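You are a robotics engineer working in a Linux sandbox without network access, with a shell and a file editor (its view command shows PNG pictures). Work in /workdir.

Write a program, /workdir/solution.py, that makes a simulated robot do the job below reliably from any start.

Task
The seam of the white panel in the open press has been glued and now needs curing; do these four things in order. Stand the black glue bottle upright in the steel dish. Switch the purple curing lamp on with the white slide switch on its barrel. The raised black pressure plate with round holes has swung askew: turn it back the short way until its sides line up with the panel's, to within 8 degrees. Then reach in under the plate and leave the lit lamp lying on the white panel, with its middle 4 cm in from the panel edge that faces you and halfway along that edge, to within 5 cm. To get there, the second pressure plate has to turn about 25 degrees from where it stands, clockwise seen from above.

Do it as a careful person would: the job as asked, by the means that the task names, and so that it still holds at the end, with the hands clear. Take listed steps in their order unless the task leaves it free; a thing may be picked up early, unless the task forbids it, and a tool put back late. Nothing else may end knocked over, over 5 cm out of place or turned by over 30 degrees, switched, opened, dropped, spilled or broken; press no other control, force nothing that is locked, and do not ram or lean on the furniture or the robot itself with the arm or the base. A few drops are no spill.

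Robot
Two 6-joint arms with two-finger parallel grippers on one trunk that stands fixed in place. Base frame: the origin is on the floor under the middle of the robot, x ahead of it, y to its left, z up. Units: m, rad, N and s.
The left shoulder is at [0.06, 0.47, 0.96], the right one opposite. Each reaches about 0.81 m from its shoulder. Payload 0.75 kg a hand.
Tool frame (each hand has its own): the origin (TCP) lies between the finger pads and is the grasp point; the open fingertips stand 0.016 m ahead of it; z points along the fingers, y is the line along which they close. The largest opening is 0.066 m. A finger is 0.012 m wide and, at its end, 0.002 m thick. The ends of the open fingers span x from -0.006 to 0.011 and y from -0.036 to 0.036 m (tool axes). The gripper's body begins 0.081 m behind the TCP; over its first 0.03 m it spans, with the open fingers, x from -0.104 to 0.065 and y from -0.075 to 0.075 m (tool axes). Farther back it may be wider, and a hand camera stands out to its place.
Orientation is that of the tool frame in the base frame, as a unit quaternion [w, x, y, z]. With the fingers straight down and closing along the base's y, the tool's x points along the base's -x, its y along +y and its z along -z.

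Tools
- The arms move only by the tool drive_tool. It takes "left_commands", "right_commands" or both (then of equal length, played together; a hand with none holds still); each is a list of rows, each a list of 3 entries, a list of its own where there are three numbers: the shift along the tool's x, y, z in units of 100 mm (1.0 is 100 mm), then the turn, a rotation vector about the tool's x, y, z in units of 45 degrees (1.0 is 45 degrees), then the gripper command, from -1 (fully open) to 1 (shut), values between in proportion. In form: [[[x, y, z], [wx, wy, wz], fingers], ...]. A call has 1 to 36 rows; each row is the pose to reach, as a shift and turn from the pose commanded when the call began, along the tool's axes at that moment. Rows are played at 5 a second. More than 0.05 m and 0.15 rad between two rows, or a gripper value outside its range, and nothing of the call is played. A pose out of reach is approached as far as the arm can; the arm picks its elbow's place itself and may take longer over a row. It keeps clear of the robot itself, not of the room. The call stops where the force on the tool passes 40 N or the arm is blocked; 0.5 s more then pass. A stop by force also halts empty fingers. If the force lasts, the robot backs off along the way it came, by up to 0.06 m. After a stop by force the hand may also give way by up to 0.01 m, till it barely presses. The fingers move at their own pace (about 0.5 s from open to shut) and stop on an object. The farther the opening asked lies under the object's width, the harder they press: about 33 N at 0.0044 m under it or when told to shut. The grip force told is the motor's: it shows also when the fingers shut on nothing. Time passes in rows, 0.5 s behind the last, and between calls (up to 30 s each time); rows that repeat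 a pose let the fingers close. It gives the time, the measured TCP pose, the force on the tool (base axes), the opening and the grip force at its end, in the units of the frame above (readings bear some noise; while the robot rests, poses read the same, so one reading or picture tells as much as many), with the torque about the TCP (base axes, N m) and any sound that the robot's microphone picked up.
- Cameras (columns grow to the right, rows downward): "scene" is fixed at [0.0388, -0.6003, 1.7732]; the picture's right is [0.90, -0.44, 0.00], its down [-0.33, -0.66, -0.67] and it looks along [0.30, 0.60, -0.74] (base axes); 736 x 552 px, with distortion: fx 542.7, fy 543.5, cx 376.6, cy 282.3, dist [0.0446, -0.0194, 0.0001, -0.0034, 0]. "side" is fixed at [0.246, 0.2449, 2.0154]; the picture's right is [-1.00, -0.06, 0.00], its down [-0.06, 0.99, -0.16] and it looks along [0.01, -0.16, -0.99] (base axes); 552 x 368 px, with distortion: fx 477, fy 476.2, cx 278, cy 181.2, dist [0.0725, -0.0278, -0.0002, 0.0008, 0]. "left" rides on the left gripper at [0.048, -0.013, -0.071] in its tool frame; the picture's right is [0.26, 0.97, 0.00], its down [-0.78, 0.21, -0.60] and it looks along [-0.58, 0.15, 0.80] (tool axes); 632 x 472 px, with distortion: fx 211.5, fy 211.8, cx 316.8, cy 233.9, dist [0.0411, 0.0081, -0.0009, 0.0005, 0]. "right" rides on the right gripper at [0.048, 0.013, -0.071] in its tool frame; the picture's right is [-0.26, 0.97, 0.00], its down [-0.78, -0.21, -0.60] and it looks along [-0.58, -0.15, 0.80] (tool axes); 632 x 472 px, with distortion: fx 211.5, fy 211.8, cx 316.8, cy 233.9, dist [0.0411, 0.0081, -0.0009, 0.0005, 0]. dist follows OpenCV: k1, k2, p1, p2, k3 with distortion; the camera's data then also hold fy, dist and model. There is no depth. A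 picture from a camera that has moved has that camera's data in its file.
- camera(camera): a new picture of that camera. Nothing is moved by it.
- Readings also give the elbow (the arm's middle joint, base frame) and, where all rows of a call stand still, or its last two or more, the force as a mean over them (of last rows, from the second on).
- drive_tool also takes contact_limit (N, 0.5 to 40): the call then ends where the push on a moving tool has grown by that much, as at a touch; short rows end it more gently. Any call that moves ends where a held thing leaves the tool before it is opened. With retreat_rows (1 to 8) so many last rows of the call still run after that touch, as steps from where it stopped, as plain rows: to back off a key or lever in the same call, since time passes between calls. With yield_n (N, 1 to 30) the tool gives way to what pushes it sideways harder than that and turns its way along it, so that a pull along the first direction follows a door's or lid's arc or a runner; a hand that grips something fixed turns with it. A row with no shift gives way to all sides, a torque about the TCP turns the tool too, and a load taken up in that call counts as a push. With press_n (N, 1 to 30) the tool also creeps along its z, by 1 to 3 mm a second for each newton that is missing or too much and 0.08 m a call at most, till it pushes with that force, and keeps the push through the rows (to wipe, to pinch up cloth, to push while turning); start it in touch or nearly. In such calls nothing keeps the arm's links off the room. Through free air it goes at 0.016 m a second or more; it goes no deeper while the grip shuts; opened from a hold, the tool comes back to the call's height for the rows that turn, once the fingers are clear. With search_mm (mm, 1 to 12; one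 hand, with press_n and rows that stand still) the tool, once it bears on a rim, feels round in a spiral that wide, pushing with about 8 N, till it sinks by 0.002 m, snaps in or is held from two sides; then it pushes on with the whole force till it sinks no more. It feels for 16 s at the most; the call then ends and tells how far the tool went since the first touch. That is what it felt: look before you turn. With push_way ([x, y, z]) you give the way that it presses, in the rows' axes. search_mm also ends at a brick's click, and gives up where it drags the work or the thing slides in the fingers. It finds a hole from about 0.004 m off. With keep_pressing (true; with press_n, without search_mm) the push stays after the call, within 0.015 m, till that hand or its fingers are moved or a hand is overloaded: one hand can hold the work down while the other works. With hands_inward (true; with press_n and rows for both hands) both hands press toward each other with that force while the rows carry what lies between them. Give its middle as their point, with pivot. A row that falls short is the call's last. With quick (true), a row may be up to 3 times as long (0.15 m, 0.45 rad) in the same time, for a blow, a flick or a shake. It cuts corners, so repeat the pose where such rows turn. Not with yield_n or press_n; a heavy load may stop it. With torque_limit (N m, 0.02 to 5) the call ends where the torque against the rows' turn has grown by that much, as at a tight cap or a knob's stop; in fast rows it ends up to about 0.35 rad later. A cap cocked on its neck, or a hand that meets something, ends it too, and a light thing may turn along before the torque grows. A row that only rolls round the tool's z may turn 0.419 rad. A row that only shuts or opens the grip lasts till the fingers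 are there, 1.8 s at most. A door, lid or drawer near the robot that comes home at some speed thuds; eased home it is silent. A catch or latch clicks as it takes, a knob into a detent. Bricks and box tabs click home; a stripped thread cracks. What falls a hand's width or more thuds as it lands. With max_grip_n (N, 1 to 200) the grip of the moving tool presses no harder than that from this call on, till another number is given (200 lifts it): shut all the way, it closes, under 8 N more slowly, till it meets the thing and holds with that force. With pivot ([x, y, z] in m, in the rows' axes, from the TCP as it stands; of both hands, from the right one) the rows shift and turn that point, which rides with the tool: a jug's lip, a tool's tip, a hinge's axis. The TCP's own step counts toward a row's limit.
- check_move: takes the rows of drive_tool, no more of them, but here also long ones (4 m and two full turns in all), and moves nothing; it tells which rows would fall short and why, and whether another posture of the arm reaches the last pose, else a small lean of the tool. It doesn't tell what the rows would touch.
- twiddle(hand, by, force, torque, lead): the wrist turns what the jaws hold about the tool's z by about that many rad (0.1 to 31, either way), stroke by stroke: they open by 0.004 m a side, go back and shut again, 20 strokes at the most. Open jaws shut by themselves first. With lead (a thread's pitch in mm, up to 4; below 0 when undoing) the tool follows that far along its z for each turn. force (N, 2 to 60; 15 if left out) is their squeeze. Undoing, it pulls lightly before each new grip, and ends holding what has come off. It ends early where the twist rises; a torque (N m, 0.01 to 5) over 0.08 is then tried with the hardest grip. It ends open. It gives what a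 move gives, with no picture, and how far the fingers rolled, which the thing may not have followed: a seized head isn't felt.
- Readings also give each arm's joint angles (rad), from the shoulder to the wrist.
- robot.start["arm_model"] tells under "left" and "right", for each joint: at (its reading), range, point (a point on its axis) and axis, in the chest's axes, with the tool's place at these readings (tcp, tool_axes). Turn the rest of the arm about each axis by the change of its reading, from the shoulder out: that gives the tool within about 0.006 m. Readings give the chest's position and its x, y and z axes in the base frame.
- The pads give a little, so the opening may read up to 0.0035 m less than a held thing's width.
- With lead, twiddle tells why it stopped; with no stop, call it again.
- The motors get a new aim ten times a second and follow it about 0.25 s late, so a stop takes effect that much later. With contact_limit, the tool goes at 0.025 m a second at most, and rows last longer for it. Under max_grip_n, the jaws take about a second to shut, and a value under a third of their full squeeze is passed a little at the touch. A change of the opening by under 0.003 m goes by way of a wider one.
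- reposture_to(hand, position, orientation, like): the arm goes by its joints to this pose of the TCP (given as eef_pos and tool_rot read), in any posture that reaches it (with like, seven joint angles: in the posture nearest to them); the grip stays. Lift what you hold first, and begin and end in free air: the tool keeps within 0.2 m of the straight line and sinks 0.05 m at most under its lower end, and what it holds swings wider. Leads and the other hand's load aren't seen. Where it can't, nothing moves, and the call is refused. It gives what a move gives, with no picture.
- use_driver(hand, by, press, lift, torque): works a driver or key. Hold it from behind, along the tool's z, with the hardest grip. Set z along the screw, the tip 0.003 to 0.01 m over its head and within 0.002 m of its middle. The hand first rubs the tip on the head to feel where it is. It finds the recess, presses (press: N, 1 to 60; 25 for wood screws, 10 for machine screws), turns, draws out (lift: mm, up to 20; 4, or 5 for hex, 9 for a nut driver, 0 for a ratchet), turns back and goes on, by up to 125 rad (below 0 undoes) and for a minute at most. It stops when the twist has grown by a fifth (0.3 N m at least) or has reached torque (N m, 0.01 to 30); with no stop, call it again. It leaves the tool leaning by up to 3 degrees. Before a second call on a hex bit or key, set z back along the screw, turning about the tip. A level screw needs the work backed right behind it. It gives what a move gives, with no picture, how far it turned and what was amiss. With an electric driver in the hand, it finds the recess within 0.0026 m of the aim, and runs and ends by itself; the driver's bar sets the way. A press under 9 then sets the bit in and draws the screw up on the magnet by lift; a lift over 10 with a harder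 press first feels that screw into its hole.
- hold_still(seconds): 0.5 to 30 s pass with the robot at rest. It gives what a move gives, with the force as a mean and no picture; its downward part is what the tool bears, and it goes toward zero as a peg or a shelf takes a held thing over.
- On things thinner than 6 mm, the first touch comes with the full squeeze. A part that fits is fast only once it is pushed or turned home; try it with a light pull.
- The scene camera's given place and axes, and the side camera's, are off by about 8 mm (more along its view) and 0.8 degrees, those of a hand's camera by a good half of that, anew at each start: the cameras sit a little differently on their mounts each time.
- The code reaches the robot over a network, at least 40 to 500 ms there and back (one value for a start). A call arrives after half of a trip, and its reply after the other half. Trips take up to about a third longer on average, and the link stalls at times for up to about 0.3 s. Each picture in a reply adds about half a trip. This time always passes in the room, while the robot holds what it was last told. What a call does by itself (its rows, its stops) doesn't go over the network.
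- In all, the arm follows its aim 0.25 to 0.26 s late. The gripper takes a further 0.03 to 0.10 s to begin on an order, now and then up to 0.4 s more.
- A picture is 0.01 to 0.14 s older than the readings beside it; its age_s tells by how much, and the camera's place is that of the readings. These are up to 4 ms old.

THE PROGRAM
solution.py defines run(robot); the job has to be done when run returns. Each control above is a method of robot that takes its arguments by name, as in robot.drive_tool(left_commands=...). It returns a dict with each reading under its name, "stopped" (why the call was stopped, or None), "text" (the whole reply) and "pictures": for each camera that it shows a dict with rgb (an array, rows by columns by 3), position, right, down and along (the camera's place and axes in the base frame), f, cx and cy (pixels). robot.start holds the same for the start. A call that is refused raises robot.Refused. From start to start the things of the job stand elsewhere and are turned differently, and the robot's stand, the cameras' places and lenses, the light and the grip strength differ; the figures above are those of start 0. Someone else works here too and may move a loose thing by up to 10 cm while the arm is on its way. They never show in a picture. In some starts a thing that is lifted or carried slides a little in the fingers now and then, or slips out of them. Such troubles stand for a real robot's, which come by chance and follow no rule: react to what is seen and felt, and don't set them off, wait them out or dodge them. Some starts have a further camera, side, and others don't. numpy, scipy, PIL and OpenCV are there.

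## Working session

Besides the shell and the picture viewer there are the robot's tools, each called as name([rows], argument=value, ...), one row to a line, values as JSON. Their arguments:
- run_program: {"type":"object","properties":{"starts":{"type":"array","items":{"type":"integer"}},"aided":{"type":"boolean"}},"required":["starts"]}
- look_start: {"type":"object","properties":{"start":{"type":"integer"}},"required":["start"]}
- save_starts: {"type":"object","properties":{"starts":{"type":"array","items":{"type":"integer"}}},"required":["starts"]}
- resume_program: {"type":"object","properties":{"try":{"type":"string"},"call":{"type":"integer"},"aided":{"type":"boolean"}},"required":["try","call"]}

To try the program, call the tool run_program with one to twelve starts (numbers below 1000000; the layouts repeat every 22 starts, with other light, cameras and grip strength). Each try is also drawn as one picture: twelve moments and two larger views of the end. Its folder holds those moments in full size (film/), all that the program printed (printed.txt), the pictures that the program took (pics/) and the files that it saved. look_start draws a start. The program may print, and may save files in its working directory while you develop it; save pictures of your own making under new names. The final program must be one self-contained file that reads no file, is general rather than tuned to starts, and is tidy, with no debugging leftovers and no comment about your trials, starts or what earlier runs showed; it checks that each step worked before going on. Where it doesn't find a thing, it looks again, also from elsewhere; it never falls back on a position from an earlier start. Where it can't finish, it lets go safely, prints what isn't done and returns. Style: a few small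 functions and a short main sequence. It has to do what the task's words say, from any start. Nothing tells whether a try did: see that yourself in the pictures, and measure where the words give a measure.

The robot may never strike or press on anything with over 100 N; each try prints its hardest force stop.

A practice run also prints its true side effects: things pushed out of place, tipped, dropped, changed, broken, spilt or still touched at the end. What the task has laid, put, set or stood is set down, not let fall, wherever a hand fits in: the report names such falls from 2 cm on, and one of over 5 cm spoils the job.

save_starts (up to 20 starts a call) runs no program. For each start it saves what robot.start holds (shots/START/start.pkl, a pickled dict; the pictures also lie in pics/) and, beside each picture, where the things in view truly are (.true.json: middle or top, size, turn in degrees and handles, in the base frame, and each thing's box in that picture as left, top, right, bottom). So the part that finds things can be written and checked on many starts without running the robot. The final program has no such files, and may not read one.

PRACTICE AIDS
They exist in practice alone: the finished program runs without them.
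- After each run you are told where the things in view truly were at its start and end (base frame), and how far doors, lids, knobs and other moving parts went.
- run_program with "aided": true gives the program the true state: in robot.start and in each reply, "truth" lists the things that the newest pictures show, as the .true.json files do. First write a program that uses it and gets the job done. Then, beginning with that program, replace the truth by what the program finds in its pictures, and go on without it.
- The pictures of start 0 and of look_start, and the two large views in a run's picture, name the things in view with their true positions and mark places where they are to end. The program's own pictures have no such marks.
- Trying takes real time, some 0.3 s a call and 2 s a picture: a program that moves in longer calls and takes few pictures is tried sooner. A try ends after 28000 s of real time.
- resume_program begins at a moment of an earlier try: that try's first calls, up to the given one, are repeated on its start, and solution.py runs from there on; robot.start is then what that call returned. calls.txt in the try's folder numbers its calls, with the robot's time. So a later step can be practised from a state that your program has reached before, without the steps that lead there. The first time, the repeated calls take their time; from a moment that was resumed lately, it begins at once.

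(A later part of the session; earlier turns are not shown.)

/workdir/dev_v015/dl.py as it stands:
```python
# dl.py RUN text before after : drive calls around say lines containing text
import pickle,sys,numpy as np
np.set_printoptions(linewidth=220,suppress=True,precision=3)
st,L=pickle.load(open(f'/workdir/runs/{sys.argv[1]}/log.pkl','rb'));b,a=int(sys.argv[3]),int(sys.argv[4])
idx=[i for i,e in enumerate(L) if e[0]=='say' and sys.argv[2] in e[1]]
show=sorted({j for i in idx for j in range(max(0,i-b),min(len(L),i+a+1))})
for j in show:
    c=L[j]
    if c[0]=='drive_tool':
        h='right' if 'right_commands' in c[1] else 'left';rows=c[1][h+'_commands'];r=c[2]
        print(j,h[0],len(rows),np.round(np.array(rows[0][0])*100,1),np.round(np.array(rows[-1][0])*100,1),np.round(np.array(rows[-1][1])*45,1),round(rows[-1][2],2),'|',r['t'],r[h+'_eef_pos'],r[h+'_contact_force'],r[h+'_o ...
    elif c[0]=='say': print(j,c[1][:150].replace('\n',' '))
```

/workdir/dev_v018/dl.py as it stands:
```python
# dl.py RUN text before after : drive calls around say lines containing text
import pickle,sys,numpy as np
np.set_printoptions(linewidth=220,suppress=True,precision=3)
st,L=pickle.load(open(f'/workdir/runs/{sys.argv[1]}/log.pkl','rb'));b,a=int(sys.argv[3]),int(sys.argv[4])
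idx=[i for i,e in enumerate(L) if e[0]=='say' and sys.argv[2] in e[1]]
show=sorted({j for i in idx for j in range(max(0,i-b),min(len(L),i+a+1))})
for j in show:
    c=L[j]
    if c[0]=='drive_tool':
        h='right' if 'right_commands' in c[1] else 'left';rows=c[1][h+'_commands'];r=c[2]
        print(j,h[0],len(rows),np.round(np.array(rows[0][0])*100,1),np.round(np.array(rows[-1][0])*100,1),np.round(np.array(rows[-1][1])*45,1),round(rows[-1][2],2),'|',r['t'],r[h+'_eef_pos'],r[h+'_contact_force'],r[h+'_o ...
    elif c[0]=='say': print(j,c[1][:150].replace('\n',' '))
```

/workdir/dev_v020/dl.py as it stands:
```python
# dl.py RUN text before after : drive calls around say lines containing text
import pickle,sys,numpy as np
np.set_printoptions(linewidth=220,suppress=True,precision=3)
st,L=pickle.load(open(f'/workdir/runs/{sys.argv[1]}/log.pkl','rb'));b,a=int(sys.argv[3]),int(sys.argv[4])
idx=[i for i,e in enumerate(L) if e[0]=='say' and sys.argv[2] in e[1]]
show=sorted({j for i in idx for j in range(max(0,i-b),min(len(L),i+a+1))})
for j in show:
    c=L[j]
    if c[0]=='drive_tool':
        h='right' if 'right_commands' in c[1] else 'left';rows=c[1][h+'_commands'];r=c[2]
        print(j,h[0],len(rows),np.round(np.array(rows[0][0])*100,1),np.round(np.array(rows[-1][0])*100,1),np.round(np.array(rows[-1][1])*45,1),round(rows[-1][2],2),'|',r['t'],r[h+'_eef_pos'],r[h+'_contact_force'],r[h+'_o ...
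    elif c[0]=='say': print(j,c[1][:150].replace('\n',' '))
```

run_program(starts=[40,41,43,44,45,47,48,49,50,51,52,53])

```text
start 40: the program ran to its end; ended at 286 s after 158 calls; force stops 0; side effects: none; picture: runs/022_start40/film.png
truly, at the start (base frame, m): glue bottle middle [0.392, 0.061, 0.861], turned 104.0 degrees; kitting dish middle [0.304, 0.269, 0.821], turned 116.0 degrees; curing lamp switch middle [0.32, -0.148, 0.83], slid to 0.0 (shut 0.0, open 0.008); second pressure plate middle [0.504, -0.007, 1.109], turned to 25.0 degrees (shut 0.0, open 360.0); curing lamp middle [0.317, -0.141, 0.813], turned -68.0 degrees; finished cover panel middle [0.504, -0.007, 0.981], turned 0.0 degrees; second full-turn button middle [0.532, 0.469, 1.223], slid to -0.0 (shut 0.0, open 0.004); second speed switch middle [0.54, 0.554, 1.227], turned to 90.0 degrees (shut 0.0, open 90.0); second front lifting shoe middle [0.504, -0.147, 0.968], slid to -0.0 (shut 0.0, open 0.022); second back lifting shoe middle [0.504, 0.133, 0.968], slid to -0.0 (shut 0.0, open 0.022)
truly, at the end (base frame, m): glue bottle middle [0.305, 0.264, 0.875], turned 140.0 degrees; kitting dish middle [0.304, 0.269, 0.821], turned 116.0 degrees; curing lamp switch middle [0.423, -0.009, 1.016], slid to 0.008 (shut 0.0, open 0.008); second pressure plate middle [0.504, -0.007, 1.109], turned to 0.4 degrees (shut 0.0, open 360.0); curing lamp middle [0.407, -0.008, 0.999], turned 0.0 degrees; finished cover panel middle [0.504, -0.007, 0.981], turned 0.0 degrees; lid middle [0.305, 0.264, 0.932], turned 140.0 degrees; second full-turn button middle [0.532, 0.469, 1.223], slid to -0.0 (shut 0.0, open 0.004); second speed switch middle [0.54, 0.554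, 1.227], turned to 90.0 degrees (shut 0.0, open 90.0); second front lifting shoe middle [0.504, -0.147, 0.968], slid to -0.0 (shut 0.0, open 0.022); second back lifting shoe middle [0.504, 0.133, 0.968], slid to -0.0 (shut 0.0, open 0.022); second left lifting shoe middle [0.364, -0.007, 0.968], slid to -0.0 (shut 0.0, open 0.022); second press ram middle [0.502, -0.007, 1.217], slid to 0.11 (shut -0.008, open 0.11)
truly, parts that move: curing lamp switch slides from 0 (shut) to 8 (open) mm: 0 at the start, 0 to 8 on the way, 8 at the end; second pressure plate turns from 0 (shut) to 360 (open) degrees: 25 at the start, 0.4 to 25 on the way, 0.4 at the end; second full-turn button slides from 0 (shut) to 4 (open) mm: -0 at the start, -0 to -0 on the way, -0 at the end; second speed switch turns from 0 (shut) to 90 (open) degrees: 90 at the start, 90 to 90 on the way, 90 at the end; second front lifting shoe slides from 0 (shut) to 22 (open) mm: -0 at the start, -0 to -0 on the way, -0 at the end; second back lifting shoe slides from 0 (shut) to 22 (open) mm: -0 at the start, -0 to -0 on the way, -0 at the end; second left lifting shoe slides from 0 (shut) to 22 (open) mm: -0 at the start, -0 to -0 on the way, -0 at the end; second press ram slides from -8 (shut) to 110 (open) mm: 110 at the start, 110 to 110 on the way, 110 at the end

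start 41: the program ran to its end; ended at 321 s after 162 calls; force stops 0; side effects: none; picture: runs/022_start41/film.png
truly, at the start (base frame, m): glue bottle middle [0.346, -0.088, 0.861], turned -106.0 degrees; kitting dish middle [0.392, 0.221, 0.821], turned -57.0 degrees; curing lamp switch middle [0.384, -0.168, 0.83], slid to 0.0 (shut 0.0, open 0.008); second pressure plate middle [0.604, -0.107, 1.109], turned to 25.0 degrees (shut 0.0, open 360.0); curing lamp middle [0.376, -0.169, 0.813], turned 11.0 degrees; finished cover panel middle [0.604, -0.107, 0.981], turned 0.0 degrees; second front lifting shoe middle [0.604, -0.247, 0.968], slid to -0.0 (shut 0.0, open 0.022); second left lifting shoe middle [0.464, -0.107, 0.968], slid to -0.0 (shut 0.0, open 0.022)
truly, at the end (base frame, m): glue bottle middle [0.397, 0.22, 0.875], turned -45.0 degrees; kitting dish middle [0.392, 0.221, 0.821], turned -57.0 degrees; curing lamp switch middle [0.521, -0.106, 1.016], slid to 0.008 (shut 0.0, open 0.008); second pressure plate middle [0.604, -0.107, 1.109], turned to 2.5 degrees (shut 0.0, open 360.0); curing lamp middle [0.505, -0.106, 0.999], turned 0.0 degrees; finished cover panel middle [0.604, -0.107, 0.981], turned 0.0 degrees; lid middle [0.397, 0.22, 0.932], turned -45.0 degrees; second left lifting shoe middle [0.464, -0.107, 0.968], slid to -0.0 (shut 0.0, open 0.022); second front lifting shoe middle [0.604, -0.247, 0.968], slid to -0.0 (shut 0.0, open 0.022); second press ram middle [0.602, -0.107, 1.217], slid to 0.11 (shut -0.008, open 0.11)
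truly, parts that move: curing lamp switch slides from 0 (shut) to 8 (open) mm: 0 at the start, 0 to 8 on the way, 8 at the end; second pressure plate turns from 0 (shut) to 360 (open) degrees: 25 at the start, 2.5 to 25 on the way, 2.5 at the end; second front lifting shoe slides from 0 (shut) to 22 (open) mm: -0 at the start, -0 to -0 on the way, -0 at the end; second left lifting shoe slides from 0 (shut) to 22 (open) mm: -0 at the start, -0 to -0 on the way, -0 at the end; second press ram slides from -8 (shut) to 110 (open) mm: 110 at the start, 110 to 110 on the way, 110 at the end; second turntable turns from 0 (shut) to 360 (open) degrees: 0 at the start, 0 to 0 on the way, 0 at the end; second back lifting shoe slides from 0 (shut) to 22 (open) mm: -0 at the start, -0 to -0 on the way, -0 at the end

start 43: the program ran to its end; ended at 315 s after 187 calls; force stops 0; side effects: none; picture: runs/022_start43/film.png
truly, at the start (base frame, m): glue bottle middle [0.321, 0.053, 0.861], turned -37.0 degrees; kitting dish middle [0.347, 0.292, 0.821], turned 43.0 degrees; curing lamp switch middle [0.295, -0.15, 0.83], slid to 0.0 (shut 0.0, open 0.008); second pressure plate middle [0.504, -0.007, 1.109], turned to 25.0 degrees (shut 0.0, open 360.0); curing lamp middle [0.288, -0.147, 0.813], turned -29.0 degrees; finished cover panel middle [0.504, -0.007, 0.981], turned 0.0 degrees; second front lifting shoe middle [0.504, -0.147, 0.968], slid to -0.0 (shut 0.0, open 0.022); second back lifting shoe middle [0.504, 0.133, 0.968], slid to -0.0 (shut 0.0, open 0.022)
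truly, at the end (base frame, m): glue bottle middle [0.344, 0.296, 0.875], turned -1.0 degrees; kitting dish middle [0.347, 0.292, 0.821], turned 43.0 degrees; curing lamp switch middle [0.422, -0.006, 1.016], slid to 0.008 (shut 0.0, open 0.008); second pressure plate middle [0.504, -0.007, 1.109], turned to 0.5 degrees (shut 0.0, open 360.0); curing lamp middle [0.406, -0.006, 0.999], turned 0.0 degrees; finished cover panel middle [0.504, -0.007, 0.981], turned 0.0 degrees; lid middle [0.344, 0.296, 0.932], turned -1.0 degrees; second front lifting shoe middle [0.504, -0.147, 0.968], slid to -0.0 (shut 0.0, open 0.022); second back lifting shoe middle [0.504, 0.133, 0.968], slid to -0.0 (shut 0.0, open 0.022); second left lifting shoe middle [0.364, -0.007, 0.968], slid to -0.0 (shut 0.0, open 0.022); second press ram middle [0.502, -0.007, 1.217], slid to 0.11 (shut -0.008, open 0.11)
truly, parts that move: curing lamp switch slides from 0 (shut) to 8 (open) mm: 0 at the start, 0 to 8 on the way, 8 at the end; second pressure plate turns from 0 (shut) to 360 (open) degrees: 25 at the start, 0.5 to 25 on the way, 0.5 at the end; second front lifting shoe slides from 0 (shut) to 22 (open) mm: -0 at the start, -0 to -0 on the way, -0 at the end; second back lifting shoe slides from 0 (shut) to 22 (open) mm: -0 at the start, -0 to -0 on the way, -0 at the end; second left lifting shoe slides from 0 (shut) to 22 (open) mm: -0 at the start, -0 to -0 on the way, -0 at the end; second press ram slides from -8 (shut) to 110 (open) mm: 110 at the start, 110 to 110 on the way, 110 at the end; second turntable turns from 0 (shut) to 360 (open) degrees: 0 at the start, 0 to 0 on the way, -0 at the end
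Setback: the thing is not in front of the hand.

start 44: the program ran to its end; ended at 308 s after 199 calls; force stops 0; side effects: none; picture: runs/022_start44/film.png
truly, at the start (base frame, m): glue bottle middle [0.302, 0.158, 0.861], turned -55.0 degrees; kitting dish middle [0.42, 0.308, 0.821], turned 135.0 degrees; curing lamp switch middle [0.314, -0.14, 0.83], slid to 0.0 (shut 0.0, open 0.008); second pressure plate middle [0.504, -0.007, 1.109], turned to 25.0 degrees (shut 0.0, open 360.0); curing lamp middle [0.322, -0.14, 0.813], turned 178.0 degrees; finished cover panel middle [0.504, -0.007, 0.981], turned 0.0 degrees; lid middle [0.302, 0.158, 0.918], turned -55.0 degrees; second front lifting shoe middle [0.504, -0.147, 0.968], slid to -0.0 (shut 0.0, open 0.022); second back lifting shoe middle [0.504, 0.133, 0.968], slid to -0.0 (shut 0.0, open 0.022)
truly, at the end (base frame, m): glue bottle middle [0.424, 0.304, 0.875], turned -30.0 degrees; kitting dish middle [0.42, 0.308, 0.821], turned 135.0 degrees; curing lamp switch middle [0.424, -0.004, 1.016], slid to 0.008 (shut 0.0, open 0.008); second pressure plate middle [0.504, -0.007, 1.109], turned to -0.6 degrees (shut 0.0, open 360.0); curing lamp middle [0.408, -0.005, 0.999], turned 1.0 degrees; finished cover panel middle [0.504, -0.007, 0.981], turned 0.0 degrees; lid middle [0.424, 0.304, 0.932], turned -30.0 degrees; second front lifting shoe middle [0.504, -0.147, 0.968], slid to -0.0 (shut 0.0, open 0.022); second back lifting shoe middle [0.504, 0.133, 0.968], slid to -0.0 (shut 0.0, open 0.022); second left lifting shoe middle [0.364, -0.007, 0.968], slid to -0.0 (shut 0.0, open 0.022); second press ram middle [0.502, -0.007, 1.217], slid to 0.11 (shut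 -0.008, open 0.11)
truly, parts that move: curing lamp switch slides from 0 (shut) to 8 (open) mm: 0 at the start, 0 to 8 on the way, 8 at the end; second pressure plate turns from 0 (shut) to 360 (open) degrees: 25 at the start, -0.6 to 25 on the way, -0.6 at the end; second front lifting shoe slides from 0 (shut) to 22 (open) mm: -0 at the start, -0 to -0 on the way, -0 at the end; second back lifting shoe slides from 0 (shut) to 22 (open) mm: -0 at the start, -0 to -0 on the way, -0 at the end; second left lifting shoe slides from 0 (shut) to 22 (open) mm: -0 at the start, -0 to -0 on the way, -0 at the end; second press ram slides from -8 (shut) to 110 (open) mm: 110 at the start, 110 to 110 on the way, 110 at the end; second turntable turns from 0 (shut) to 360 (open) degrees: 0 at the start, 0 to 0 on the way, -0 at the end

start 45: the program ran to its end; ended at 391 s after 189 calls; force stops 0; side effects: none; picture: runs/022_start45/film.png
truly, at the start (base frame, m): glue bottle middle [0.364, 0.063, 0.861], turned 65.0 degrees; kitting dish middle [0.39, 0.359, 0.821], turned 79.0 degrees; curing lamp switch middle [0.351, -0.093, 0.83], slid to 0.0 (shut 0.0, open 0.008); second pressure plate middle [0.504, -0.007, 1.109], turned to 25.0 degrees (shut 0.0, open 360.0); curing lamp middle [0.345, -0.087, 0.813], turned -48.0 degrees; finished cover panel middle [0.504, -0.007, 0.981], turned 0.0 degrees; second front lifting shoe middle [0.504, -0.147, 0.968], slid to -0.0 (shut 0.0, open 0.022); second back lifting shoe middle [0.504, 0.133, 0.968], slid to -0.0 (shut 0.0, open 0.022)
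truly, at the end (base frame, m): glue bottle middle [0.393, 0.362, 0.875], turned 136.0 degrees; kitting dish middle [0.39, 0.359, 0.821], turned 79.0 degrees; curing lamp switch middle [0.425, -0.006, 1.016], slid to 0.008 (shut 0.0, open 0.008); second pressure plate middle [0.504, -0.007, 1.109], turned to 0.6 degrees (shut 0.0, open 360.0); curing lamp middle [0.409, -0.006, 0.999], turned 1.0 degrees; finished cover panel middle [0.504, -0.007, 0.981], turned 0.0 degrees; lid middle [0.393, 0.362, 0.932], turned 136.0 degrees; second front lifting shoe middle [0.504, -0.147, 0.968], slid to -0.0 (shut 0.0, open 0.022); second back lifting shoe middle [0.504, 0.133, 0.968], slid to -0.0 (shut 0.0, open 0.022); second left lifting shoe middle [0.364, -0.007, 0.968], slid to -0.0 (shut 0.0, open 0.022); second press ram middle [0.502, -0.007, 1.217], slid to 0.11 (shut -0.008, open 0.11)
truly, parts that move: curing lamp switch slides from 0 (shut) to 8 (open) mm: 0 at the start, 0 to 8 on the way, 8 at the end; second pressure plate turns from 0 (shut) to 360 (open) degrees: 25 at the start, 0.6 to 25 on the way, 0.6 at the end; second front lifting shoe slides from 0 (shut) to 22 (open) mm: -0 at the start, -0 to -0 on the way, -0 at the end; second back lifting shoe slides from 0 (shut) to 22 (open) mm: -0 at the start, -0 to -0 on the way, -0 at the end; second left lifting shoe slides from 0 (shut) to 22 (open) mm: -0 at the start, -0 to -0 on the way, -0 at the end; second press ram slides from -8 (shut) to 110 (open) mm: 110 at the start, 110 to 110 on the way, 110 at the end; second turntable turns from 0 (shut) to 360 (open) degrees: 0 at the start, 0 to 0 on the way, 0 at the end

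start 47: the program ran to its end; ended at 355 s after 195 calls; force stops 0; side effects: none; picture: runs/022_start47/film.png
truly, at the start (base frame, m): glue bottle middle [0.41, 0.144, 0.861], turned 155.0 degrees; kitting dish middle [0.375, 0.326, 0.821], turned 54.0 degrees; curing lamp switch middle [0.363, 0.049, 0.83], slid to 0.0 (shut 0.0, open 0.008); second pressure plate middle [0.554, 0.043, 1.109], turned to 25.0 degrees (shut 0.0, open 360.0); curing lamp middle [0.371, 0.051, 0.813], turned -166.0 degrees; finished cover panel middle [0.554, 0.043, 0.981], turned 0.0 degrees; lid middle [0.41, 0.144, 0.918], turned 155.0 degrees; second back lifting shoe middle [0.554, 0.183, 0.968], slid to -0.0 (shut 0.0, open 0.022)
truly, at the end (base frame, m): glue bottle middle [0.374, 0.319, 0.875], turned -169.0 degrees; kitting dish middle [0.375, 0.326, 0.821], turned 54.0 degrees; curing lamp switch middle [0.472, 0.039, 1.016], slid to 0.008 (shut 0.0, open 0.008); second pressure plate middle [0.554, 0.043, 1.109], turned to 2.8 degrees (shut 0.0, open 360.0); curing lamp middle [0.456, 0.039, 0.999], turned 0.0 degrees; finished cover panel middle [0.554, 0.043, 0.981], turned 0.0 degrees; second back lifting shoe middle [0.554, 0.183, 0.968], slid to -0.0 (shut 0.0, open 0.022); second left lifting shoe middle [0.414, 0.043, 0.968], slid to -0.0 (shut 0.0, open 0.022); second front lifting shoe middle [0.554, -0.097, 0.968], slid to -0.0 (shut 0.0, open 0.022); second press ram middle [0.552, 0.043, 1.217], slid to 0.11 (shut -0.008, open 0.11)
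truly, parts that move: curing lamp switch slides from 0 (shut) to 8 (open) mm: 0 at the start, 0 to 8 on the way, 8 at the end; second pressure plate turns from 0 (shut) to 360 (open) degrees: 25 at the start, 2.8 to 25 on the way, 2.8 at the end; second back lifting shoe slides from 0 (shut) to 22 (open) mm: -0 at the start, -0 to -0 on the way, -0 at the end; second left lifting shoe slides from 0 (shut) to 22 (open) mm: -0 at the start, -0 to -0 on the way, -0 at the end; second press ram slides from -8 (shut) to 110 (open) mm: 110 at the start, 110 to 110 on the way, 110 at the end; second front lifting shoe slides from 0 (shut) to 22 (open) mm: -0 at the start, -0 to -0 on the way, -0 at the end; second turntable turns from 0 (shut) to 360 (open) degrees: 0 at the start, 0 to 0 on the way, -0 at the end

start 48: the program ran to its end; ended at 484 s after 274 calls; force stops 1, the hardest at 40 N; side effects: none; picture: runs/022_start48/film.png
truly, at the start (base frame, m): glue bottle middle [0.282, 0.119, 0.861], turned -72.0 degrees; kitting dish middle [0.44, 0.221, 0.821], turned 156.0 degrees; curing lamp switch middle [0.349, -0.088, 0.83], slid to 0.0 (shut 0.0, open 0.008); second pressure plate middle [0.504, -0.007, 1.109], turned to 25.0 degrees (shut 0.0, open 360.0); curing lamp middle [0.354, -0.081, 0.813], turned -126.0 degrees; finished cover panel middle [0.504, -0.007, 0.981], turned 0.0 degrees; second full-turn button middle [0.532, 0.469, 1.223], slid to -0.0 (shut 0.0, open 0.004); second speed switch middle [0.54, 0.554, 1.227], turned to 90.0 degrees (shut 0.0, open 90.0); lid middle [0.282, 0.119, 0.918], turned -72.0 degrees; second front lifting shoe middle [0.504, -0.147, 0.968], slid to -0.0 (shut 0.0, open 0.022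); second back lifting shoe middle [0.504, 0.133, 0.968], slid to -0.0 (shut 0.0, open 0.022)
truly, at the end (base frame, m): glue bottle middle [0.44, 0.221, 0.875], turned -54.0 degrees; kitting dish middle [0.44, 0.221, 0.821], turned 156.0 degrees; curing lamp switch middle [0.423, -0.005, 1.016], slid to 0.008 (shut 0.0, open 0.008); second pressure plate middle [0.504, -0.007, 1.109], turned to 0.8 degrees (shut 0.0, open 360.0); curing lamp middle [0.407, -0.004, 0.999], turned 0.0 degrees; finished cover panel middle [0.504, -0.007, 0.981], turned 0.0 degrees; second full-turn button middle [0.532, 0.469, 1.223], slid to -0.0 (shut 0.0, open 0.004); lid middle [0.44, 0.221, 0.932], turned -54.0 degrees; second speed switch middle [0.54, 0.554, 1.227], turned to 90.0 degrees (shut 0.0, open 90.0); second front lifting shoe middle [0.504, -0.147, 0.968], slid to -0.0 (shut 0.0, open 0.022); second back lifting shoe middle [0.504, 0.133, 0.968], slid to -0.0 (shut 0.0, open 0.022); second left lifting shoe middle [0.364, -0.007, 0.968], slid to -0.0 (shut 0.0, open 0.022); second press ram middle [0.502, -0.007, 1.217], slid to 0.11 (shut -0.008, open 0.11)
truly, parts that move: curing lamp switch slides from 0 (shut) to 8 (open) mm: 0 at the start, 0 to 8 on the way, 8 at the end; second pressure plate turns from 0 (shut) to 360 (open) degrees: 25 at the start, 0.8 to 25 on the way, 0.8 at the end; second full-turn button slides from 0 (shut) to 4 (open) mm: -0 at the start, -0 to -0 on the way, -0 at the end; second speed switch turns from 0 (shut) to 90 (open) degrees: 90 at the start, 90 to 90 on the way, 90 at the end; second front lifting shoe slides from 0 (shut) to 22 (open) mm: -0 at the start, -0 to -0 on the way, -0 at the end; second back lifting shoe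 slides from 0 (shut) to 22 (open) mm: -0 at the start, -0 to -0 on the way, -0 at the end; second left lifting shoe slides from 0 (shut) to 22 (open) mm: -0 at the start, -0 to -0 on the way, -0 at the end; second press ram slides from -8 (shut) to 110 (open) mm: 110 at the start, 110 to 110 on the way, 110 at the end
Setback: the thing has slipped from its grip.
Setback: the thing has been moved.
Setback: the right arm was stopped: stopped in row 1 (right hand): the force on the tool passed its limit at 40 N (the readings are from after the stop); the commanded pose is now the measured one.

start 49: the program ran to its end; ended at 443 s after 202 calls; force stops 0; side effects: none; picture: runs/022_start49/film.png
truly, at the start (base frame, m): glue bottle middle [0.271, 0.14, 0.861], turned 99.0 degrees; kitting dish middle [0.401, 0.392, 0.821], turned -88.0 degrees; curing lamp switch middle [0.356, -0.1, 0.83], slid to 0.0 (shut 0.0, open 0.008); second pressure plate middle [0.504, 0.043, 1.109], turned to 25.0 degrees (shut 0.0, open 360.0); curing lamp middle [0.358, -0.092, 0.813], turned -108.0 degrees; finished cover panel middle [0.504, 0.043, 0.981], turned 0.0 degrees; second full-turn button middle [0.532, 0.519, 1.223], slid to -0.0 (shut 0.0, open 0.004); second speed switch middle [0.54, 0.604, 1.227], turned to 90.0 degrees (shut 0.0, open 90.0); second back lifting shoe middle [0.504, 0.183, 0.968], slid to -0.0 (shut 0.0, open 0.022); lid middle [0.271, 0.14, 0.918], turned 99.0 degrees
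truly, at the end (base frame, m): glue bottle middle [0.433, 0.39, 0.875], turned 134.0 degrees; kitting dish middle [0.401, 0.392, 0.821], turned -88.0 degrees; curing lamp switch middle [0.429, 0.044, 1.016], slid to 0.008 (shut 0.0, open 0.008); second pressure plate middle [0.504, 0.043, 1.109], turned to -3.2 degrees (shut 0.0, open 360.0); curing lamp middle [0.413, 0.043, 0.999], turned 4.0 degrees; finished cover panel middle [0.504, 0.043, 0.981], turned 0.0 degrees; lid middle [0.433, 0.39, 0.932], turned 134.0 degrees; second full-turn button middle [0.532, 0.519, 1.223], slid to -0.0 (shut 0.0, open 0.004); second back lifting shoe middle [0.504, 0.183, 0.968], slid to -0.0 (shut 0.0, open 0.022); second speed switch middle [0.54, 0.604, 1.227], turned to 90.0 degrees (shut 0.0, open 90.0); second left lifting shoe middle [0.364, 0.043, 0.968], slid to -0.0 (shut 0.0, open 0.022); second press ram middle [0.502, 0.043, 1.217], slid to 0.11 (shut -0.008, open 0.11); second front lifting shoe middle [0.504, -0.097, 0.968], slid to -0.0 (shut 0.0, open 0.022)
truly, parts that move: curing lamp switch slides from 0 (shut) to 8 (open) mm: 0 at the start, 0 to 8 on the way, 8 at the end; second pressure plate turns from 0 (shut) to 360 (open) degrees: 25 at the start, -3.2 to 25 on the way, -3.2 at the end; second full-turn button slides from 0 (shut) to 4 (open) mm: -0 at the start, -0 to -0 on the way, -0 at the end; second speed switch turns from 0 (shut) to 90 (open) degrees: 90 at the start, 90 to 90 on the way, 90 at the end; second back lifting shoe slides from 0 (shut) to 22 (open) mm: -0 at the start, -0 to -0 on the way, -0 at the end; second left lifting shoe slides from 0 (shut) to 22 (open) mm: -0 at the start, -0 to -0 on the way, -0 at the end; second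 press ram slides from -8 (shut) to 110 (open) mm: 110 at the start, 110 to 110 on the way, 110 at the end; second turntable turns from 0 (shut) to 360 (open) degrees: 0 at the start, 0 to 0 on the way, -0 at the end
Setback: the thing has been moved.

start 50: the program ran to its end; ended at 427 s after 240 calls; force stops 1, the hardest at 40 N; side effects: none; picture: runs/022_start50/film.png
truly, at the start (base frame, m): glue bottle middle [0.43, 0.043, 0.861], turned -125.0 degrees; kitting dish middle [0.397, 0.219, 0.821], turned 107.0 degrees; curing lamp switch middle [0.343, -0.111, 0.83], slid to 0.0 (shut 0.0, open 0.008); second pressure plate middle [0.504, -0.107, 1.109], turned to 25.0 degrees (shut 0.0, open 360.0); curing lamp middle [0.336, -0.116, 0.813], turned 36.0 degrees; finished cover panel middle [0.504, -0.107, 0.981], turned 0.0 degrees; second speed switch middle [0.54, 0.454, 1.227], turned to 90.0 degrees (shut 0.0, open 90.0); second full-turn button middle [0.532, 0.369, 1.223], slid to -0.0 (shut 0.0, open 0.004); second front lifting shoe middle [0.504, -0.247, 0.968], slid to -0.0 (shut 0.0, open 0.022); second left lifting shoe middle [0.364, -0.107, 0.968], slid to -0.0 (shut 0.0, open 0.022); second press ram middle [0.502, -0.107, 1.217], slid to 0.11 (shut -0.008, open 0.11)
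truly, at the end (base frame, m): glue bottle middle [0.398, 0.218, 0.875], turned -108.0 degrees; kitting dish middle [0.397, 0.219, 0.821], turned 107.0 degrees; curing lamp switch middle [0.422, -0.103, 1.016], slid to 0.008 (shut 0.0, open 0.008); second pressure plate middle [0.504, -0.107, 1.109], turned to 1.9 degrees (shut 0.0, open 360.0); curing lamp middle [0.406, -0.103, 0.999], turned 0.0 degrees; finished cover panel middle [0.504, -0.107, 0.981], turned 0.0 degrees; second full-turn button middle [0.532, 0.369, 1.223], slid to -0.0 (shut 0.0, open 0.004); lid middle [0.398, 0.218, 0.932], turned -108.0 degrees; second speed switch middle [0.54, 0.454, 1.227], turned to 90.0 degrees (shut 0.0, open 90.0); second front lifting shoe middle [0.504, -0.247, 0.968], slid to -0.0 (shut 0.0, open 0.022); second left lifting shoe middle [0.364, -0.107, 0.968], slid to -0.0 (shut 0.0, open 0.022); second press ram middle [0.502, -0.107, 1.217], slid to 0.11 (shut -0.008, open 0.11); second turntable middle [0.504, -0.107, 0.944], turned to 0.0 degrees (shut 0.0, open 360.0); second back lifting shoe middle [0.504, 0.033, 0.968], slid to -0.0 (shut 0.0, open 0.022)
truly, parts that move: curing lamp switch slides from 0 (shut) to 8 (open) mm: 0 at the start, 0 to 8 on the way, 8 at the end; second pressure plate turns from 0 (shut) to 360 (open) degrees: 25 at the start, 1.8 to 25 on the way, 1.9 at the end; second speed switch turns from 0 (shut) to 90 (open) degrees: 90 at the start, 90 to 90 on the way, 90 at the end; second full-turn button slides from 0 (shut) to 4 (open) mm: -0 at the start, -0 to -0 on the way, -0 at the end; second front lifting shoe slides from 0 (shut) to 22 (open) mm: -0 at the start, -0 to -0 on the way, -0 at the end; second left lifting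 shoe slides from 0 (shut) to 22 (open) mm: -0 at the start, -0 to -0 on the way, -0 at the end; second press ram slides from -8 (shut) to 110 (open) mm: 110 at the start, 110 to 110 on the way, 110 at the end; second back lifting shoe slides from 0 (shut) to 22 (open) mm: -0 at the start, -0 to -0 on the way, -0 at the end
Setback: the left arm was stopped: stopped in row 1 (left hand): the held thing left the tool; the commanded pose is now the measured one.
Setback: the right arm was stopped: stopped in row 1 (right hand): the force on the tool passed its limit at 40 N (the readings are from after the stop); the commanded pose is now the measured one.

start 51: the program ran to its end; ended at 321 s after 156 calls; force stops 0; side effects: none; picture: runs/022_start51/film.png
truly, at the start (base frame, m): glue bottle middle [0.436, 0.089, 0.861], turned 43.0 degrees; kitting dish middle [0.39, 0.264, 0.821], turned 115.0 degrees; curing lamp switch middle [0.247, -0.154, 0.83], slid to 0.0 (shut 0.0, open 0.008); second pressure plate middle [0.504, -0.057, 1.109], turned to 25.0 degrees (shut 0.0, open 360.0); curing lamp middle [0.249, -0.146, 0.813], turned -103.0 degrees; finished cover panel middle [0.504, -0.057, 0.981], turned 0.0 degrees; second full-turn button middle [0.532, 0.419, 1.223], slid to -0.0 (shut 0.0, open 0.004); second speed switch middle [0.54, 0.504, 1.227], turned to 90.0 degrees (shut 0.0, open 90.0); second front lifting shoe middle [0.504, -0.197, 0.968], slid to -0.0 (shut 0.0, open 0.022); lid middle [0.436, 0.089, 0.918], turned 43.0 degrees; second back lifting shoe middle [0.504, 0.083, 0.968], slid to -0.0 (shut 0.0, open 0.022)
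truly, at the end (base frame, m): glue bottle middle [0.39, 0.266, 0.875], turned 73.0 degrees; kitting dish middle [0.39, 0.264, 0.821], turned 115.0 degrees; curing lamp switch middle [0.428, -0.056, 1.016], slid to 0.008 (shut 0.0, open 0.008); second pressure plate middle [0.504, -0.057, 1.109], turned to 2.3 degrees (shut 0.0, open 360.0); curing lamp middle [0.412, -0.056, 0.999], turned 0.0 degrees; finished cover panel middle [0.504, -0.057, 0.981], turned 0.0 degrees; lid middle [0.39, 0.266, 0.932], turned 73.0 degrees; second full-turn button middle [0.532, 0.419, 1.223], slid to -0.0 (shut 0.0, open 0.004); second speed switch middle [0.54, 0.504, 1.227], turned to 90.0 degrees (shut 0.0, open 90.0); second front lifting shoe middle [0.504, -0.197, 0.968], slid to -0.0 (shut 0.0, open 0.022); second left lifting shoe middle [0.364, -0.057, 0.968], slid to -0.0 (shut 0.0, open 0.022); second press ram middle [0.502, -0.057, 1.217], slid to 0.11 (shut -0.008, open 0.11); second back lifting shoe middle [0.504, 0.083, 0.968], slid to -0.0 (shut 0.0, open 0.022); second turntable middle [0.504, -0.057, 0.944], turned to -0.0 degrees (shut 0.0, open 360.0)
truly, parts that move: curing lamp switch slides from 0 (shut) to 8 (open) mm: 0 at the start, 0 to 8 on the way, 8 at the end; second pressure plate turns from 0 (shut) to 360 (open) degrees: 25 at the start, 2.1 to 25 on the way, 2.3 at the end; second full-turn button slides from 0 (shut) to 4 (open) mm: -0 at the start, -0 to -0 on the way, -0 at the end; second speed switch turns from 0 (shut) to 90 (open) degrees: 90 at the start, 90 to 90 on the way, 90 at the end; second front lifting shoe slides from 0 (shut) to 22 (open) mm: -0 at the start, -0 to -0 on the way, -0 at the end; second back lifting shoe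 slides from 0 (shut) to 22 (open) mm: -0 at the start, -0 to -0 on the way, -0 at the end; second left lifting shoe slides from 0 (shut) to 22 (open) mm: -0 at the start, -0 to -0 on the way, -0 at the end; second press ram slides from -8 (shut) to 110 (open) mm: 110 at the start, 110 to 110 on the way, 110 at the end

start 52: the program ran to its end; ended at 403 s after 209 calls; force stops 0; side effects: none; picture: runs/022_start52/film.png
truly, at the start (base frame, m): glue bottle middle [0.242, 0.088, 0.861], turned 178.0 degrees; kitting dish middle [0.303, 0.298, 0.821], turned -83.0 degrees; curing lamp switch middle [0.313, -0.056, 0.83], slid to 0.0 (shut 0.0, open 0.008); second pressure plate middle [0.504, -0.007, 1.109], turned to 25.0 degrees (shut 0.0, open 360.0); curing lamp middle [0.307, -0.062, 0.813], turned 47.0 degrees; finished cover panel middle [0.504, -0.007, 0.981], turned 0.0 degrees; second full-turn button middle [0.532, 0.469, 1.223], slid to -0.0 (shut 0.0, open 0.004); second front lifting shoe middle [0.504, -0.147, 0.968], slid to -0.0 (shut 0.0, open 0.022); second back lifting shoe middle [0.504, 0.133, 0.968], slid to -0.0 (shut 0.0, open 0.022)
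truly, at the end (base frame, m): glue bottle middle [0.307, 0.298, 0.875], turned -147.0 degrees; kitting dish middle [0.303, 0.298, 0.821], turned -83.0 degrees; curing lamp switch middle [0.422, -0.008, 1.016], slid to 0.008 (shut 0.0, open 0.008); second pressure plate middle [0.504, -0.007, 1.109], turned to 0.2 degrees (shut 0.0, open 360.0); curing lamp middle [0.406, -0.008, 0.999], turned 0.0 degrees; finished cover panel middle [0.504, -0.007, 0.981], turned 0.0 degrees; lid middle [0.307, 0.298, 0.932], turned -147.0 degrees; second full-turn button middle [0.532, 0.469, 1.223], slid to -0.0 (shut 0.0, open 0.004); second front lifting shoe middle [0.504, -0.147, 0.968], slid to -0.0 (shut 0.0, open 0.022); second back lifting shoe middle [0.504, 0.133, 0.968], slid to -0.0 (shut 0.0, open 0.022); second left lifting shoe middle [0.364, -0.007, 0.968], slid to -0.0 (shut 0.0, open 0.022); second press ram middle [0.502, -0.007, 1.217], slid to 0.11 (shut -0.008, open 0.11)
truly, parts that move: curing lamp switch slides from 0 (shut) to 8 (open) mm: 0 at the start, 0 to 8 on the way, 8 at the end; second pressure plate turns from 0 (shut) to 360 (open) degrees: 25 at the start, 0.2 to 25 on the way, 0.2 at the end; second full-turn button slides from 0 (shut) to 4 (open) mm: -0 at the start, -0 to -0 on the way, -0 at the end; second front lifting shoe slides from 0 (shut) to 22 (open) mm: -0 at the start, -0 to -0 on the way, -0 at the end; second back lifting shoe slides from 0 (shut) to 22 (open) mm: -0 at the start, -0 to -0 on the way, -0 at the end; second left lifting shoe slides from 0 (shut) to 22 (open) mm: -0 at the start, -0 to -0 on the way, -0 at the end; second press ram slides from -8 (shut) to 110 (open) mm: 110 at the start, 110 to 110 on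 the way, 110 at the end; second turntable turns from 0 (shut) to 360 (open) degrees: 0 at the start, 0 to 0 on the way, -0 at the end

start 53: the program ran to its end; ended at 410 s after 208 calls; force stops 0; side effects: none; picture: runs/022_start53/film.png
truly, at the start (base frame, m): glue bottle middle [0.25, 0.035, 0.861], turned 86.0 degrees; kitting dish middle [0.354, 0.173, 0.821], turned -103.0 degrees; curing lamp switch middle [0.332, -0.181, 0.83], slid to 0.0 (shut 0.0, open 0.008); second pressure plate middle [0.504, -0.207, 1.109], turned to 25.0 degrees (shut 0.0, open 360.0); curing lamp middle [0.324, -0.18, 0.813], turned -6.0 degrees; finished cover panel middle [0.504, -0.207, 0.981], turned 0.0 degrees; second front lifting shoe middle [0.504, -0.347, 0.968], slid to -0.0 (shut 0.0, open 0.022); second left lifting shoe middle [0.364, -0.207, 0.968], slid to -0.0 (shut 0.0, open 0.022); second press ram middle [0.502, -0.207, 1.217], slid to 0.11 (shut -0.008, open 0.11); second turntable middle [0.504, -0.207, 0.944], turned to 0.0 degrees (shut 0.0, open 360.0)
truly, at the end (base frame, m): glue bottle middle [0.353, 0.17, 0.875], turned 111.0 degrees; kitting dish middle [0.354, 0.173, 0.821], turned -103.0 degrees; curing lamp switch middle [0.424, -0.205, 1.016], slid to 0.008 (shut 0.0, open 0.008); second pressure plate middle [0.504, -0.207, 1.109], turned to -0.3 degrees (shut 0.0, open 360.0); curing lamp middle [0.408, -0.206, 0.999], turned 1.0 degrees; finished cover panel middle [0.504, -0.207, 0.981], turned 0.0 degrees; second left lifting shoe middle [0.364, -0.207, 0.968], slid to -0.0 (shut 0.0, open 0.022); second press ram middle [0.502, -0.207, 1.217], slid to 0.11 (shut -0.008, open 0.11); second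 front lifting shoe middle [0.504, -0.347, 0.968], slid to -0.0 (shut 0.0, open 0.022); lid middle [0.353, 0.17, 0.932], turned 111.0 degrees; second turntable middle [0.504, -0.207, 0.944], turned to 0.0 degrees (shut 0.0, open 360.0); second back lifting shoe middle [0.504, -0.067, 0.968], slid to -0.0 (shut 0.0, open 0.022)
truly, parts that move: curing lamp switch slides from 0 (shut) to 8 (open) mm: 0 at the start, 0 to 8 on the way, 8 at the end; second pressure plate turns from 0 (shut) to 360 (open) degrees: 25 at the start, -0.3 to 25 on the way, -0.3 at the end; second front lifting shoe slides from 0 (shut) to 22 (open) mm: -0 at the start, -0 to -0 on the way, -0 at the end; second left lifting shoe slides from 0 (shut) to 22 (open) mm: -0 at the start, -0 to -0 on the way, -0 at the end; second press ram slides from -8 (shut) to 110 (open) mm: 110 at the start, 110 to 110 on the way, 110 at the end; second turntable turns from 0 (shut) to 360 (open) degrees: 0 at the start, 0 to 0 on the way, 0 at the end; second back lifting shoe slides from 0 (shut) to 22 (open) mm: -0 at the start, -0 to -0 on the way, -0 at the end
Setback: the thing has been moved.
```

```bash
cd /workdir/dev
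python ev.py 022_; for s in 48 50; do echo == $s; python dl.py 022_start$s "passed its limit" 14 0 | grep -v "^[0-9]*  " | cut -c1-170 | tail -12; done; echo; grep -n "seen dish\|seen bottle\|plan\|grip\|down\|PRINT\|^hand" ../runs/022_start49/say.txt | head -40
```

```text
022_start40 27 F26 dn1.9/17 sw0.16 dn-0.6/18 sw0.99 sw0.99 dn-0.1/13 | big 
022_start41 27 F29 dn3.7/17 sw0.06 dn-0.1/20 sw0.93 sw0.93 dn0.1/12 | big 3:11.1/164/0.73
022_start43 37 F27 dn2.6/17 sw0.14 dn-0./23 sw0.95 sw0.95 dn0.6/16 28:lamp[67, -73, -1] dn0.6/12 | big 
022_start44 34 F26 dn-1.6/14 sw0.17 dn-1./18 sw0.9 sw0.9 dn0.2/18 dn0.5/11 | big 8:12.9/113/0.82
022_start45 33 F32 dn1.8/13 dn0.5/11 sw0.08 dn0.3/22 sw0.94 sw0.94 dn-0.1/11 | big 3:9.4/229/0.7
022_start47 34 F30 dn3.8/14 sw0.06 dn1.6/17 sw0.95 sw0.95 dn-0.3/13 dn-1./14 | big 23:9.9/62/0.95
022_start48 49 F29 dn3.5/15 dn3.6/12 sw0.11 dn2.1/26 sw0.92 sw0.92 31:lamp[71, -54, 2] dn5.4/10 dn0.5/11 | big 8:11.1/85/0.67 25:9.4/99/0.86
022_start49 41 F34 10:dish[34, 2, 0] dn-0.4/13 16:dish[-32, 0, 0] dn3.5/14 25:lamp[-8, 32, -7] 26:lamp[9, -38, 6] sw0.08 dn0.4/20 sw0.82 sw0.82 dn1.6/11 | big 10:35.3/82/0.76 13:28.8/118/0.69 14:32.3/89/0.78 16:11.1/153/0.79 17:33.2/203/0.85 30:26.3/125/0.87
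022_start50 41 F34 dn3./15 dn2./19 sw0.11 dn2.1/24 sw0.88 sw0.88 dn-0.1/15 | big 15:9.4/57/0.74
022_start51 27 F30 dn2.4/14 sw0.07 dn-0.9/22 sw0.96 sw0.96 dn0.2/13 | big 
022_start52 35 F30 dn2.1/15 sw0.07 dn-2.4/20 sw0.96 sw0.96 dn1./11 dn-0.4/9 | big 8:10.6/86/0.55
022_start53 37 F29 dn2.4/10 14:lamp[4, 89, 0] dn0./12 sw0.09 dn-1.3/23 sw0.95 sw0.95 dn0.4/14 | big 
== 48
535 roll 0 0 0.87
536 r 4 [-2.6 -1.9  9.6] [-13.2  -3.7  38. ] [ 1.3 -1.3 -0.3] -0.45 | 368.1 [0.3548, -0.2254, 0.8391] [2.8, 1.7, 6.3] 0.0476 [0.681 0.339 1.895 0.028 0.953 2.309] None
537 settle 1 2.5 [ 2. 16.  8.  4.  4.  3.]
538 r 3 [ 0.3 -0.7  8. ] [ 0.3 -1.5 24.1] [0.6 0.1 0.3] -0.45 | 369.3 [0.3525, -0.2257, 0.817] [1.8, 1.3, 11.5] 0.0479 [0.681 0.382 1.916 0.038 0.89  2.3  ] None
539 r 1 [-0.2  2.1  1.2] [-0.2  2.1  1.2] [-0.3 -0.4  0.2] -0.45 | 370.1 [0.3527, -0.2258, 0.817] [-3.8, -4.0, 12.8] 0.0483 [0.681 0.382 1.916 0.035 0.89  2.309] None
540 r 1 [0.5 1.5 1.3] [0.5 1.5 1.3] [-0.1 -0.1 -0.5] -0.45 | 371.0 [0.3529, -0.2257, 0.817] [-9.8, -7.1, 13.4] 0.0483 [0.682 0.382 1.916 0.031 0.89  2.309] None
541 r 1 [0.9 1.1 1.3] [0.9 1.1 1.3] [ 0.1  0.1 -0.1] -0.45 | 371.8 [0.3532, -0.2256, 0.8169] [-14.9, -11.2, 18.6] 0.049 [0.682 0.384 1.915 0.03  0.89  2.306] None
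542 r 1 [-0.9 -1.5  2.5] [-0.9 -1.5  2.5] [ 0.5 -0.1  0.2] -0.45 | 372.7 [0.3533, -0.2255, 0.8169] [-13.4, -9.5, 19.6] 0.049 [0.682 0.386 1.913 0.031 0.894 2.3  ] None
543 settle 4 1.8 [ 2. 16.  8.  3.  4.  1.]
544 r 4 [ 0. -0.  0.] [ 0. -0.  0.] [-0.  0.  0.] 1.0 | 373.7 [0.3533, -0.2249, 0.817] [-1.9, -1.0, -1.6] 0.0286 [0.684 0.386 1.911 0.03  0.895 2.304] STOP
545 STOPPED t: 373.7 left_eef_pos: [0.2573, 0.3614, 1.1558] left_tool_rot: [0.068, 0.223, 0.972, -0.025] left_contact_force: [0.5, 0.2, -0.2] left_mean fo
546 PRINT Setback: the right arm was stopped: stopped in row 1 (right hand): the force on the tool passed its limit at 40 N (the readings are from after t
== 50
514 look 32 r [-0.218 -0.19   0.851] [78. 40. -1.] d 0.5 0.4 61 0.65
520 roll 0 -9 nan
521 r 5 [-3.  -5.6  6.8] [-2.1 -0.5 32.8] [-0.   0.3 -0.4] -0.45 | 354.6 [0.3062, -0.2791, 0.839] [-9.8, -4.8, 6.6] 0.048 [ 0.173  0.187  2.627  1.723  0.831 -2.658] None
522 settle 1 2.9 [ 3. 11.  8.  2.  4.  6.]
523 r 4 [0.6 0.7 5.8] [ 2.6  3.  23.9] [-0.1  0.3 -0.2] -0.45 | 356.0 [0.3085, -0.2652, 0.8244] [-14.2, -17.0, 22.7] 0.0486 [ 0.237  0.26   2.608  1.836  0.817 -2.74 ] No
524 r 1 [-2.2  2.4  3.9] [-2.2  2.4  3.9] [-0.3 -0.3  0.1] -0.45 | 357.0 [0.3102, -0.263, 0.8246] [0.9, 0.8, -5.3] 0.048 [ 0.244  0.267  2.604  1.857  0.822 -2.747] STOP
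525 STOPPED t: 357.0 left_eef_pos: [0.269, 0.3541, 1.153] left_tool_rot: [0.071, 0.221, 0.972, -0.022] left_contact_force: [0.2, 0.3, -0.4] left_moment: [
526 PRINT Setback: the right arm was stopped: stopped in row 1 (right hand): the force on the tool passed its limit at 40 N (the readings are from after t

1:PRINT STEP finding the press
7:  seen dish [-0.102  0.35   0.8  ] 0.0 1.0
9:  seen bottle [-0.233  0.098  0.8  ] 0.0 1.0
19:PRINT STEP standing the glue bottle in the dish
24:  seen dish [-0.104  0.348  0.8  ] 0.0 1.0
26:  seen bottle [-0.232  0.098  0.8  ] 0.0 1.0
30:plan left 31 [-0.232  0.098  0.86 ] [-70.  40.   0.] to [-0.104  0.348  0.814] 36
37:  seen bottle [-0.233  0.097  0.802] 0.0 1.0
45:  seen bottle [-0.233  0.097  0.802] 0.0 1.0
49:grip 0.0438
51:hand [89.3, 89.4] [2.6, -0.1, 1.6, -0.1, -0.9, -0.1]
57:hand [90.5, 90.4] [0.0, -0.1, -0.0, -0.1, -0.0, -0.1]
65:hand [64.0, 63.8] [-0.3, 0.3, 1.2, 0.1, 1.3, -0.2]
70:hand [71.6, 77.8] [0.2, -0.2, -0.7, 0.2, -0.7, -0.2]
86:  seen dish [-0.07  0.35  0.8 ] 0.0 1.0
90:hand [66.1, 70.6] [0.0, 0.0, -0.0, 0.1, -0.1, -0.0]
97:hand [66.8, 67.5] [-0.2, 0.2, 1.0, -0.2, 1.0, 0.1]
111:  seen dish [-0.07  0.35  0.8 ] 0.0 1.0
115:down [ 1.2 -0.6 -0.4] 13
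117:hand [51.7, 55.2] [-0.1, 0.1, -0.3, -0.1, 0.7, 0.1]
126:  seen dish [-0.102  0.35   0.8  ] 0.0 1.0
128:  seen bottle [-0.072  0.347  0.812] 0.0 1.0
131:PRINT STEP switching the lamp on
139:plan left -10 [-0.146 -0.14   0.85 ] [-108.   50.    0.] to [-0.145 -0.136  0.799] -108
140:plan right 10 [-0.154 -0.163  0.82 ] [ 58.  62. 180.] to [-0.23 -0.2   0.8 ] -80
159:grip 0.0253
161:hand [108.7, 108.7] [2.3, -0.2, -1.6, 0.2, -0.0, 0.5]
166:hand [150.0, 150.0] [-0.1, 0.1, 0.2, 0.2, 1.5, -0.0]
171:down [1.7 1.1 3.5] 14
173:hand [150.0, 150.0] [-0.0, -0.0, -0.0, 0.0, -0.2, 0.0]
184:plan right 30 [-0.227 -0.203  0.851] [ 114.   80. -150.] to [-0.229 -0.192  0.802] -81
199:PRINT Setback: the thing has been moved.
208:plan right 30 [-0.226 -0.209  0.849] [ 114.   80. -150.] to [-0.228 -0.198  0.801] -81
226:down [1.5 1.8 0.4] 20
236:PRINT STEP lining the plate up with the panel
237:plan left 30 [-0.165  0.096  1.11 ] [-10.  10.  -0.] to [0. 0. 0.] 0
257:  seen dish [-0.1    0.346  0.8  ] 0.0 1.0
259:  seen bottle [-0.067  0.353  0.813] 0.0 1.0
268:PRINT STEP laying the lamp on the panel
278:plan right 15 [-0.236 -0.142  0.819] [-81.  44.   0.] to [-0.098  0.     0.986] 0
```

```bash
cd /workdir/dev && grep "^look\|^press" ../runs/022_start49/say.txt | head -34 | cut -c1-110; export OMP_NUM_THREADS=1 OPENBLAS_NUM_THREADS=1; python rp.py 022_start49 1 10 13 17
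```

```text
press 220.0 [0.5, 0.04] 24.95
look 0 l [-0.272  0.268  1.149] [-46.  83.  -1.] d 6.1 1.6 242 0.67
look 1 r [-0.291 -0.321  1.156] [62. 80. 12.] d 13.9 3.8 240 0.71
look 2 l [-0.29   0.193  1.058] [-60.  65.   0.] d 1.4 0.2 201 0.83
look 3 l [-0.279  0.146  0.954] [-82.  40.  -4.] d 8.7 1.4 207 0.82
look 4 l [-0.245  0.142  0.9  ] [-69.  40.   1.] d 2.5 0.6 152 0.76
look 5 l [-0.233  0.096  0.868] [-71.  40.  -1.] d 2.2 0.4 94 0.8
look 6 l [-0.157  0.223  0.92 ] [-58.  38.  -3.] d 1.9 0.1 157 0.87
look 7 l [-0.103  0.347  0.932] [-34.  41.  -0.] d 1.1 0.1 79 0.85
look 8 l [-0.107  0.346  0.932] [-47.  40.  -0.] d 1.3 0.2 95 0.9
look 9 r [-0.253 -0.036  0.989] [60. 50. -2.] d 6.7 1.4 134 0.63
look 10 r [-0.203  0.132  0.924] [ 59.  35. 178.] d 35.3 1.8 82 0.76
look 11 l [-0.105  0.347  0.932] [-47.  40.  -0.] d 0.5 0.1 98 0.9
look 12 l [-0.07   0.351  0.933] [-33.  41.   0.] d 2.1 0.4 61 0.81
look 13 r [-0.274 -0.028  0.993] [64. 50.  4.] d 28.8 4.0 118 0.69
look 14 r [-0.206  0.127  0.913] [ 57.  36. 175.] d 32.3 3.9 89 0.78
look 15 l [-0.069  0.349  0.878] [-35.  39.  -0.] d 1.6 0.3 43 0.81
look 16 l [-0.16   0.413  0.94 ] [-41.  36. 179.] d 11.1 1.4 153 0.79
look 17 r [-0.232 -0.224  1.019] [59. 64.  0.] d 33.2 1.9 203 0.85
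look 18 r [-0.171 -0.203  0.94 ] [ 53.  59. 123.] d 3.3 0.6 69 0.87
look 19 r [-0.166 -0.186  0.859] [ 57.  63. 178.] d 4.2 0.8 41 0.8
look 20 r [-0.154 -0.166  0.824] [  58.   63. -179.] d 0.0 0.0 7 0.78
look 21 r [-0.224 -0.229  0.835] [ 99.  61. 178.] d 0.0 0.0 23 0.69
look 22 r [-0.223 -0.227  0.822] [ 98.  63. 178.] d 0.0 0.0 22 0.76
look 23 r [-0.201 -0.329  0.923] [ 98.  34. 177.] d 5.2 1.2 120 0.85
look 24 r [-0.228 -0.267  0.881] [ 130.   64. -141.] d 4.5 0.5 108 0.92
look 25 r [-0.228 -0.204  0.884] [ 117.   80. -147.] d 0.5 0.1 122 0.92
look 26 r [-0.321 -0.16   0.917] [ 1. 50.  0.] d 5.5 0.9 137 0.72
look 27 r [-0.278 -0.184  0.891] [ 45.  85. 114.] d 1.2 0.6 117 0.76
look 28 r [-0.223 -0.207  0.891] [ 108.   79. -157.] d 1.2 0.1 124 0.92
look 29 r [-0.228 -0.22   0.879] [ 113.   79. -151.] d 0.5 0.1 117 0.9
look 30 l [-0.205  0.017  1.113] [18.  8.  0.] d 26.3 3.2 125 0.87
look 31 l [-0.155  0.099  1.183] [-80.  35. 180.] d 8.0 1.3 331 0.79
look 32 l [-0.271  0.101  1.272] [-41.  50.  -1.] d 4.7 1.2 215 0.87
```

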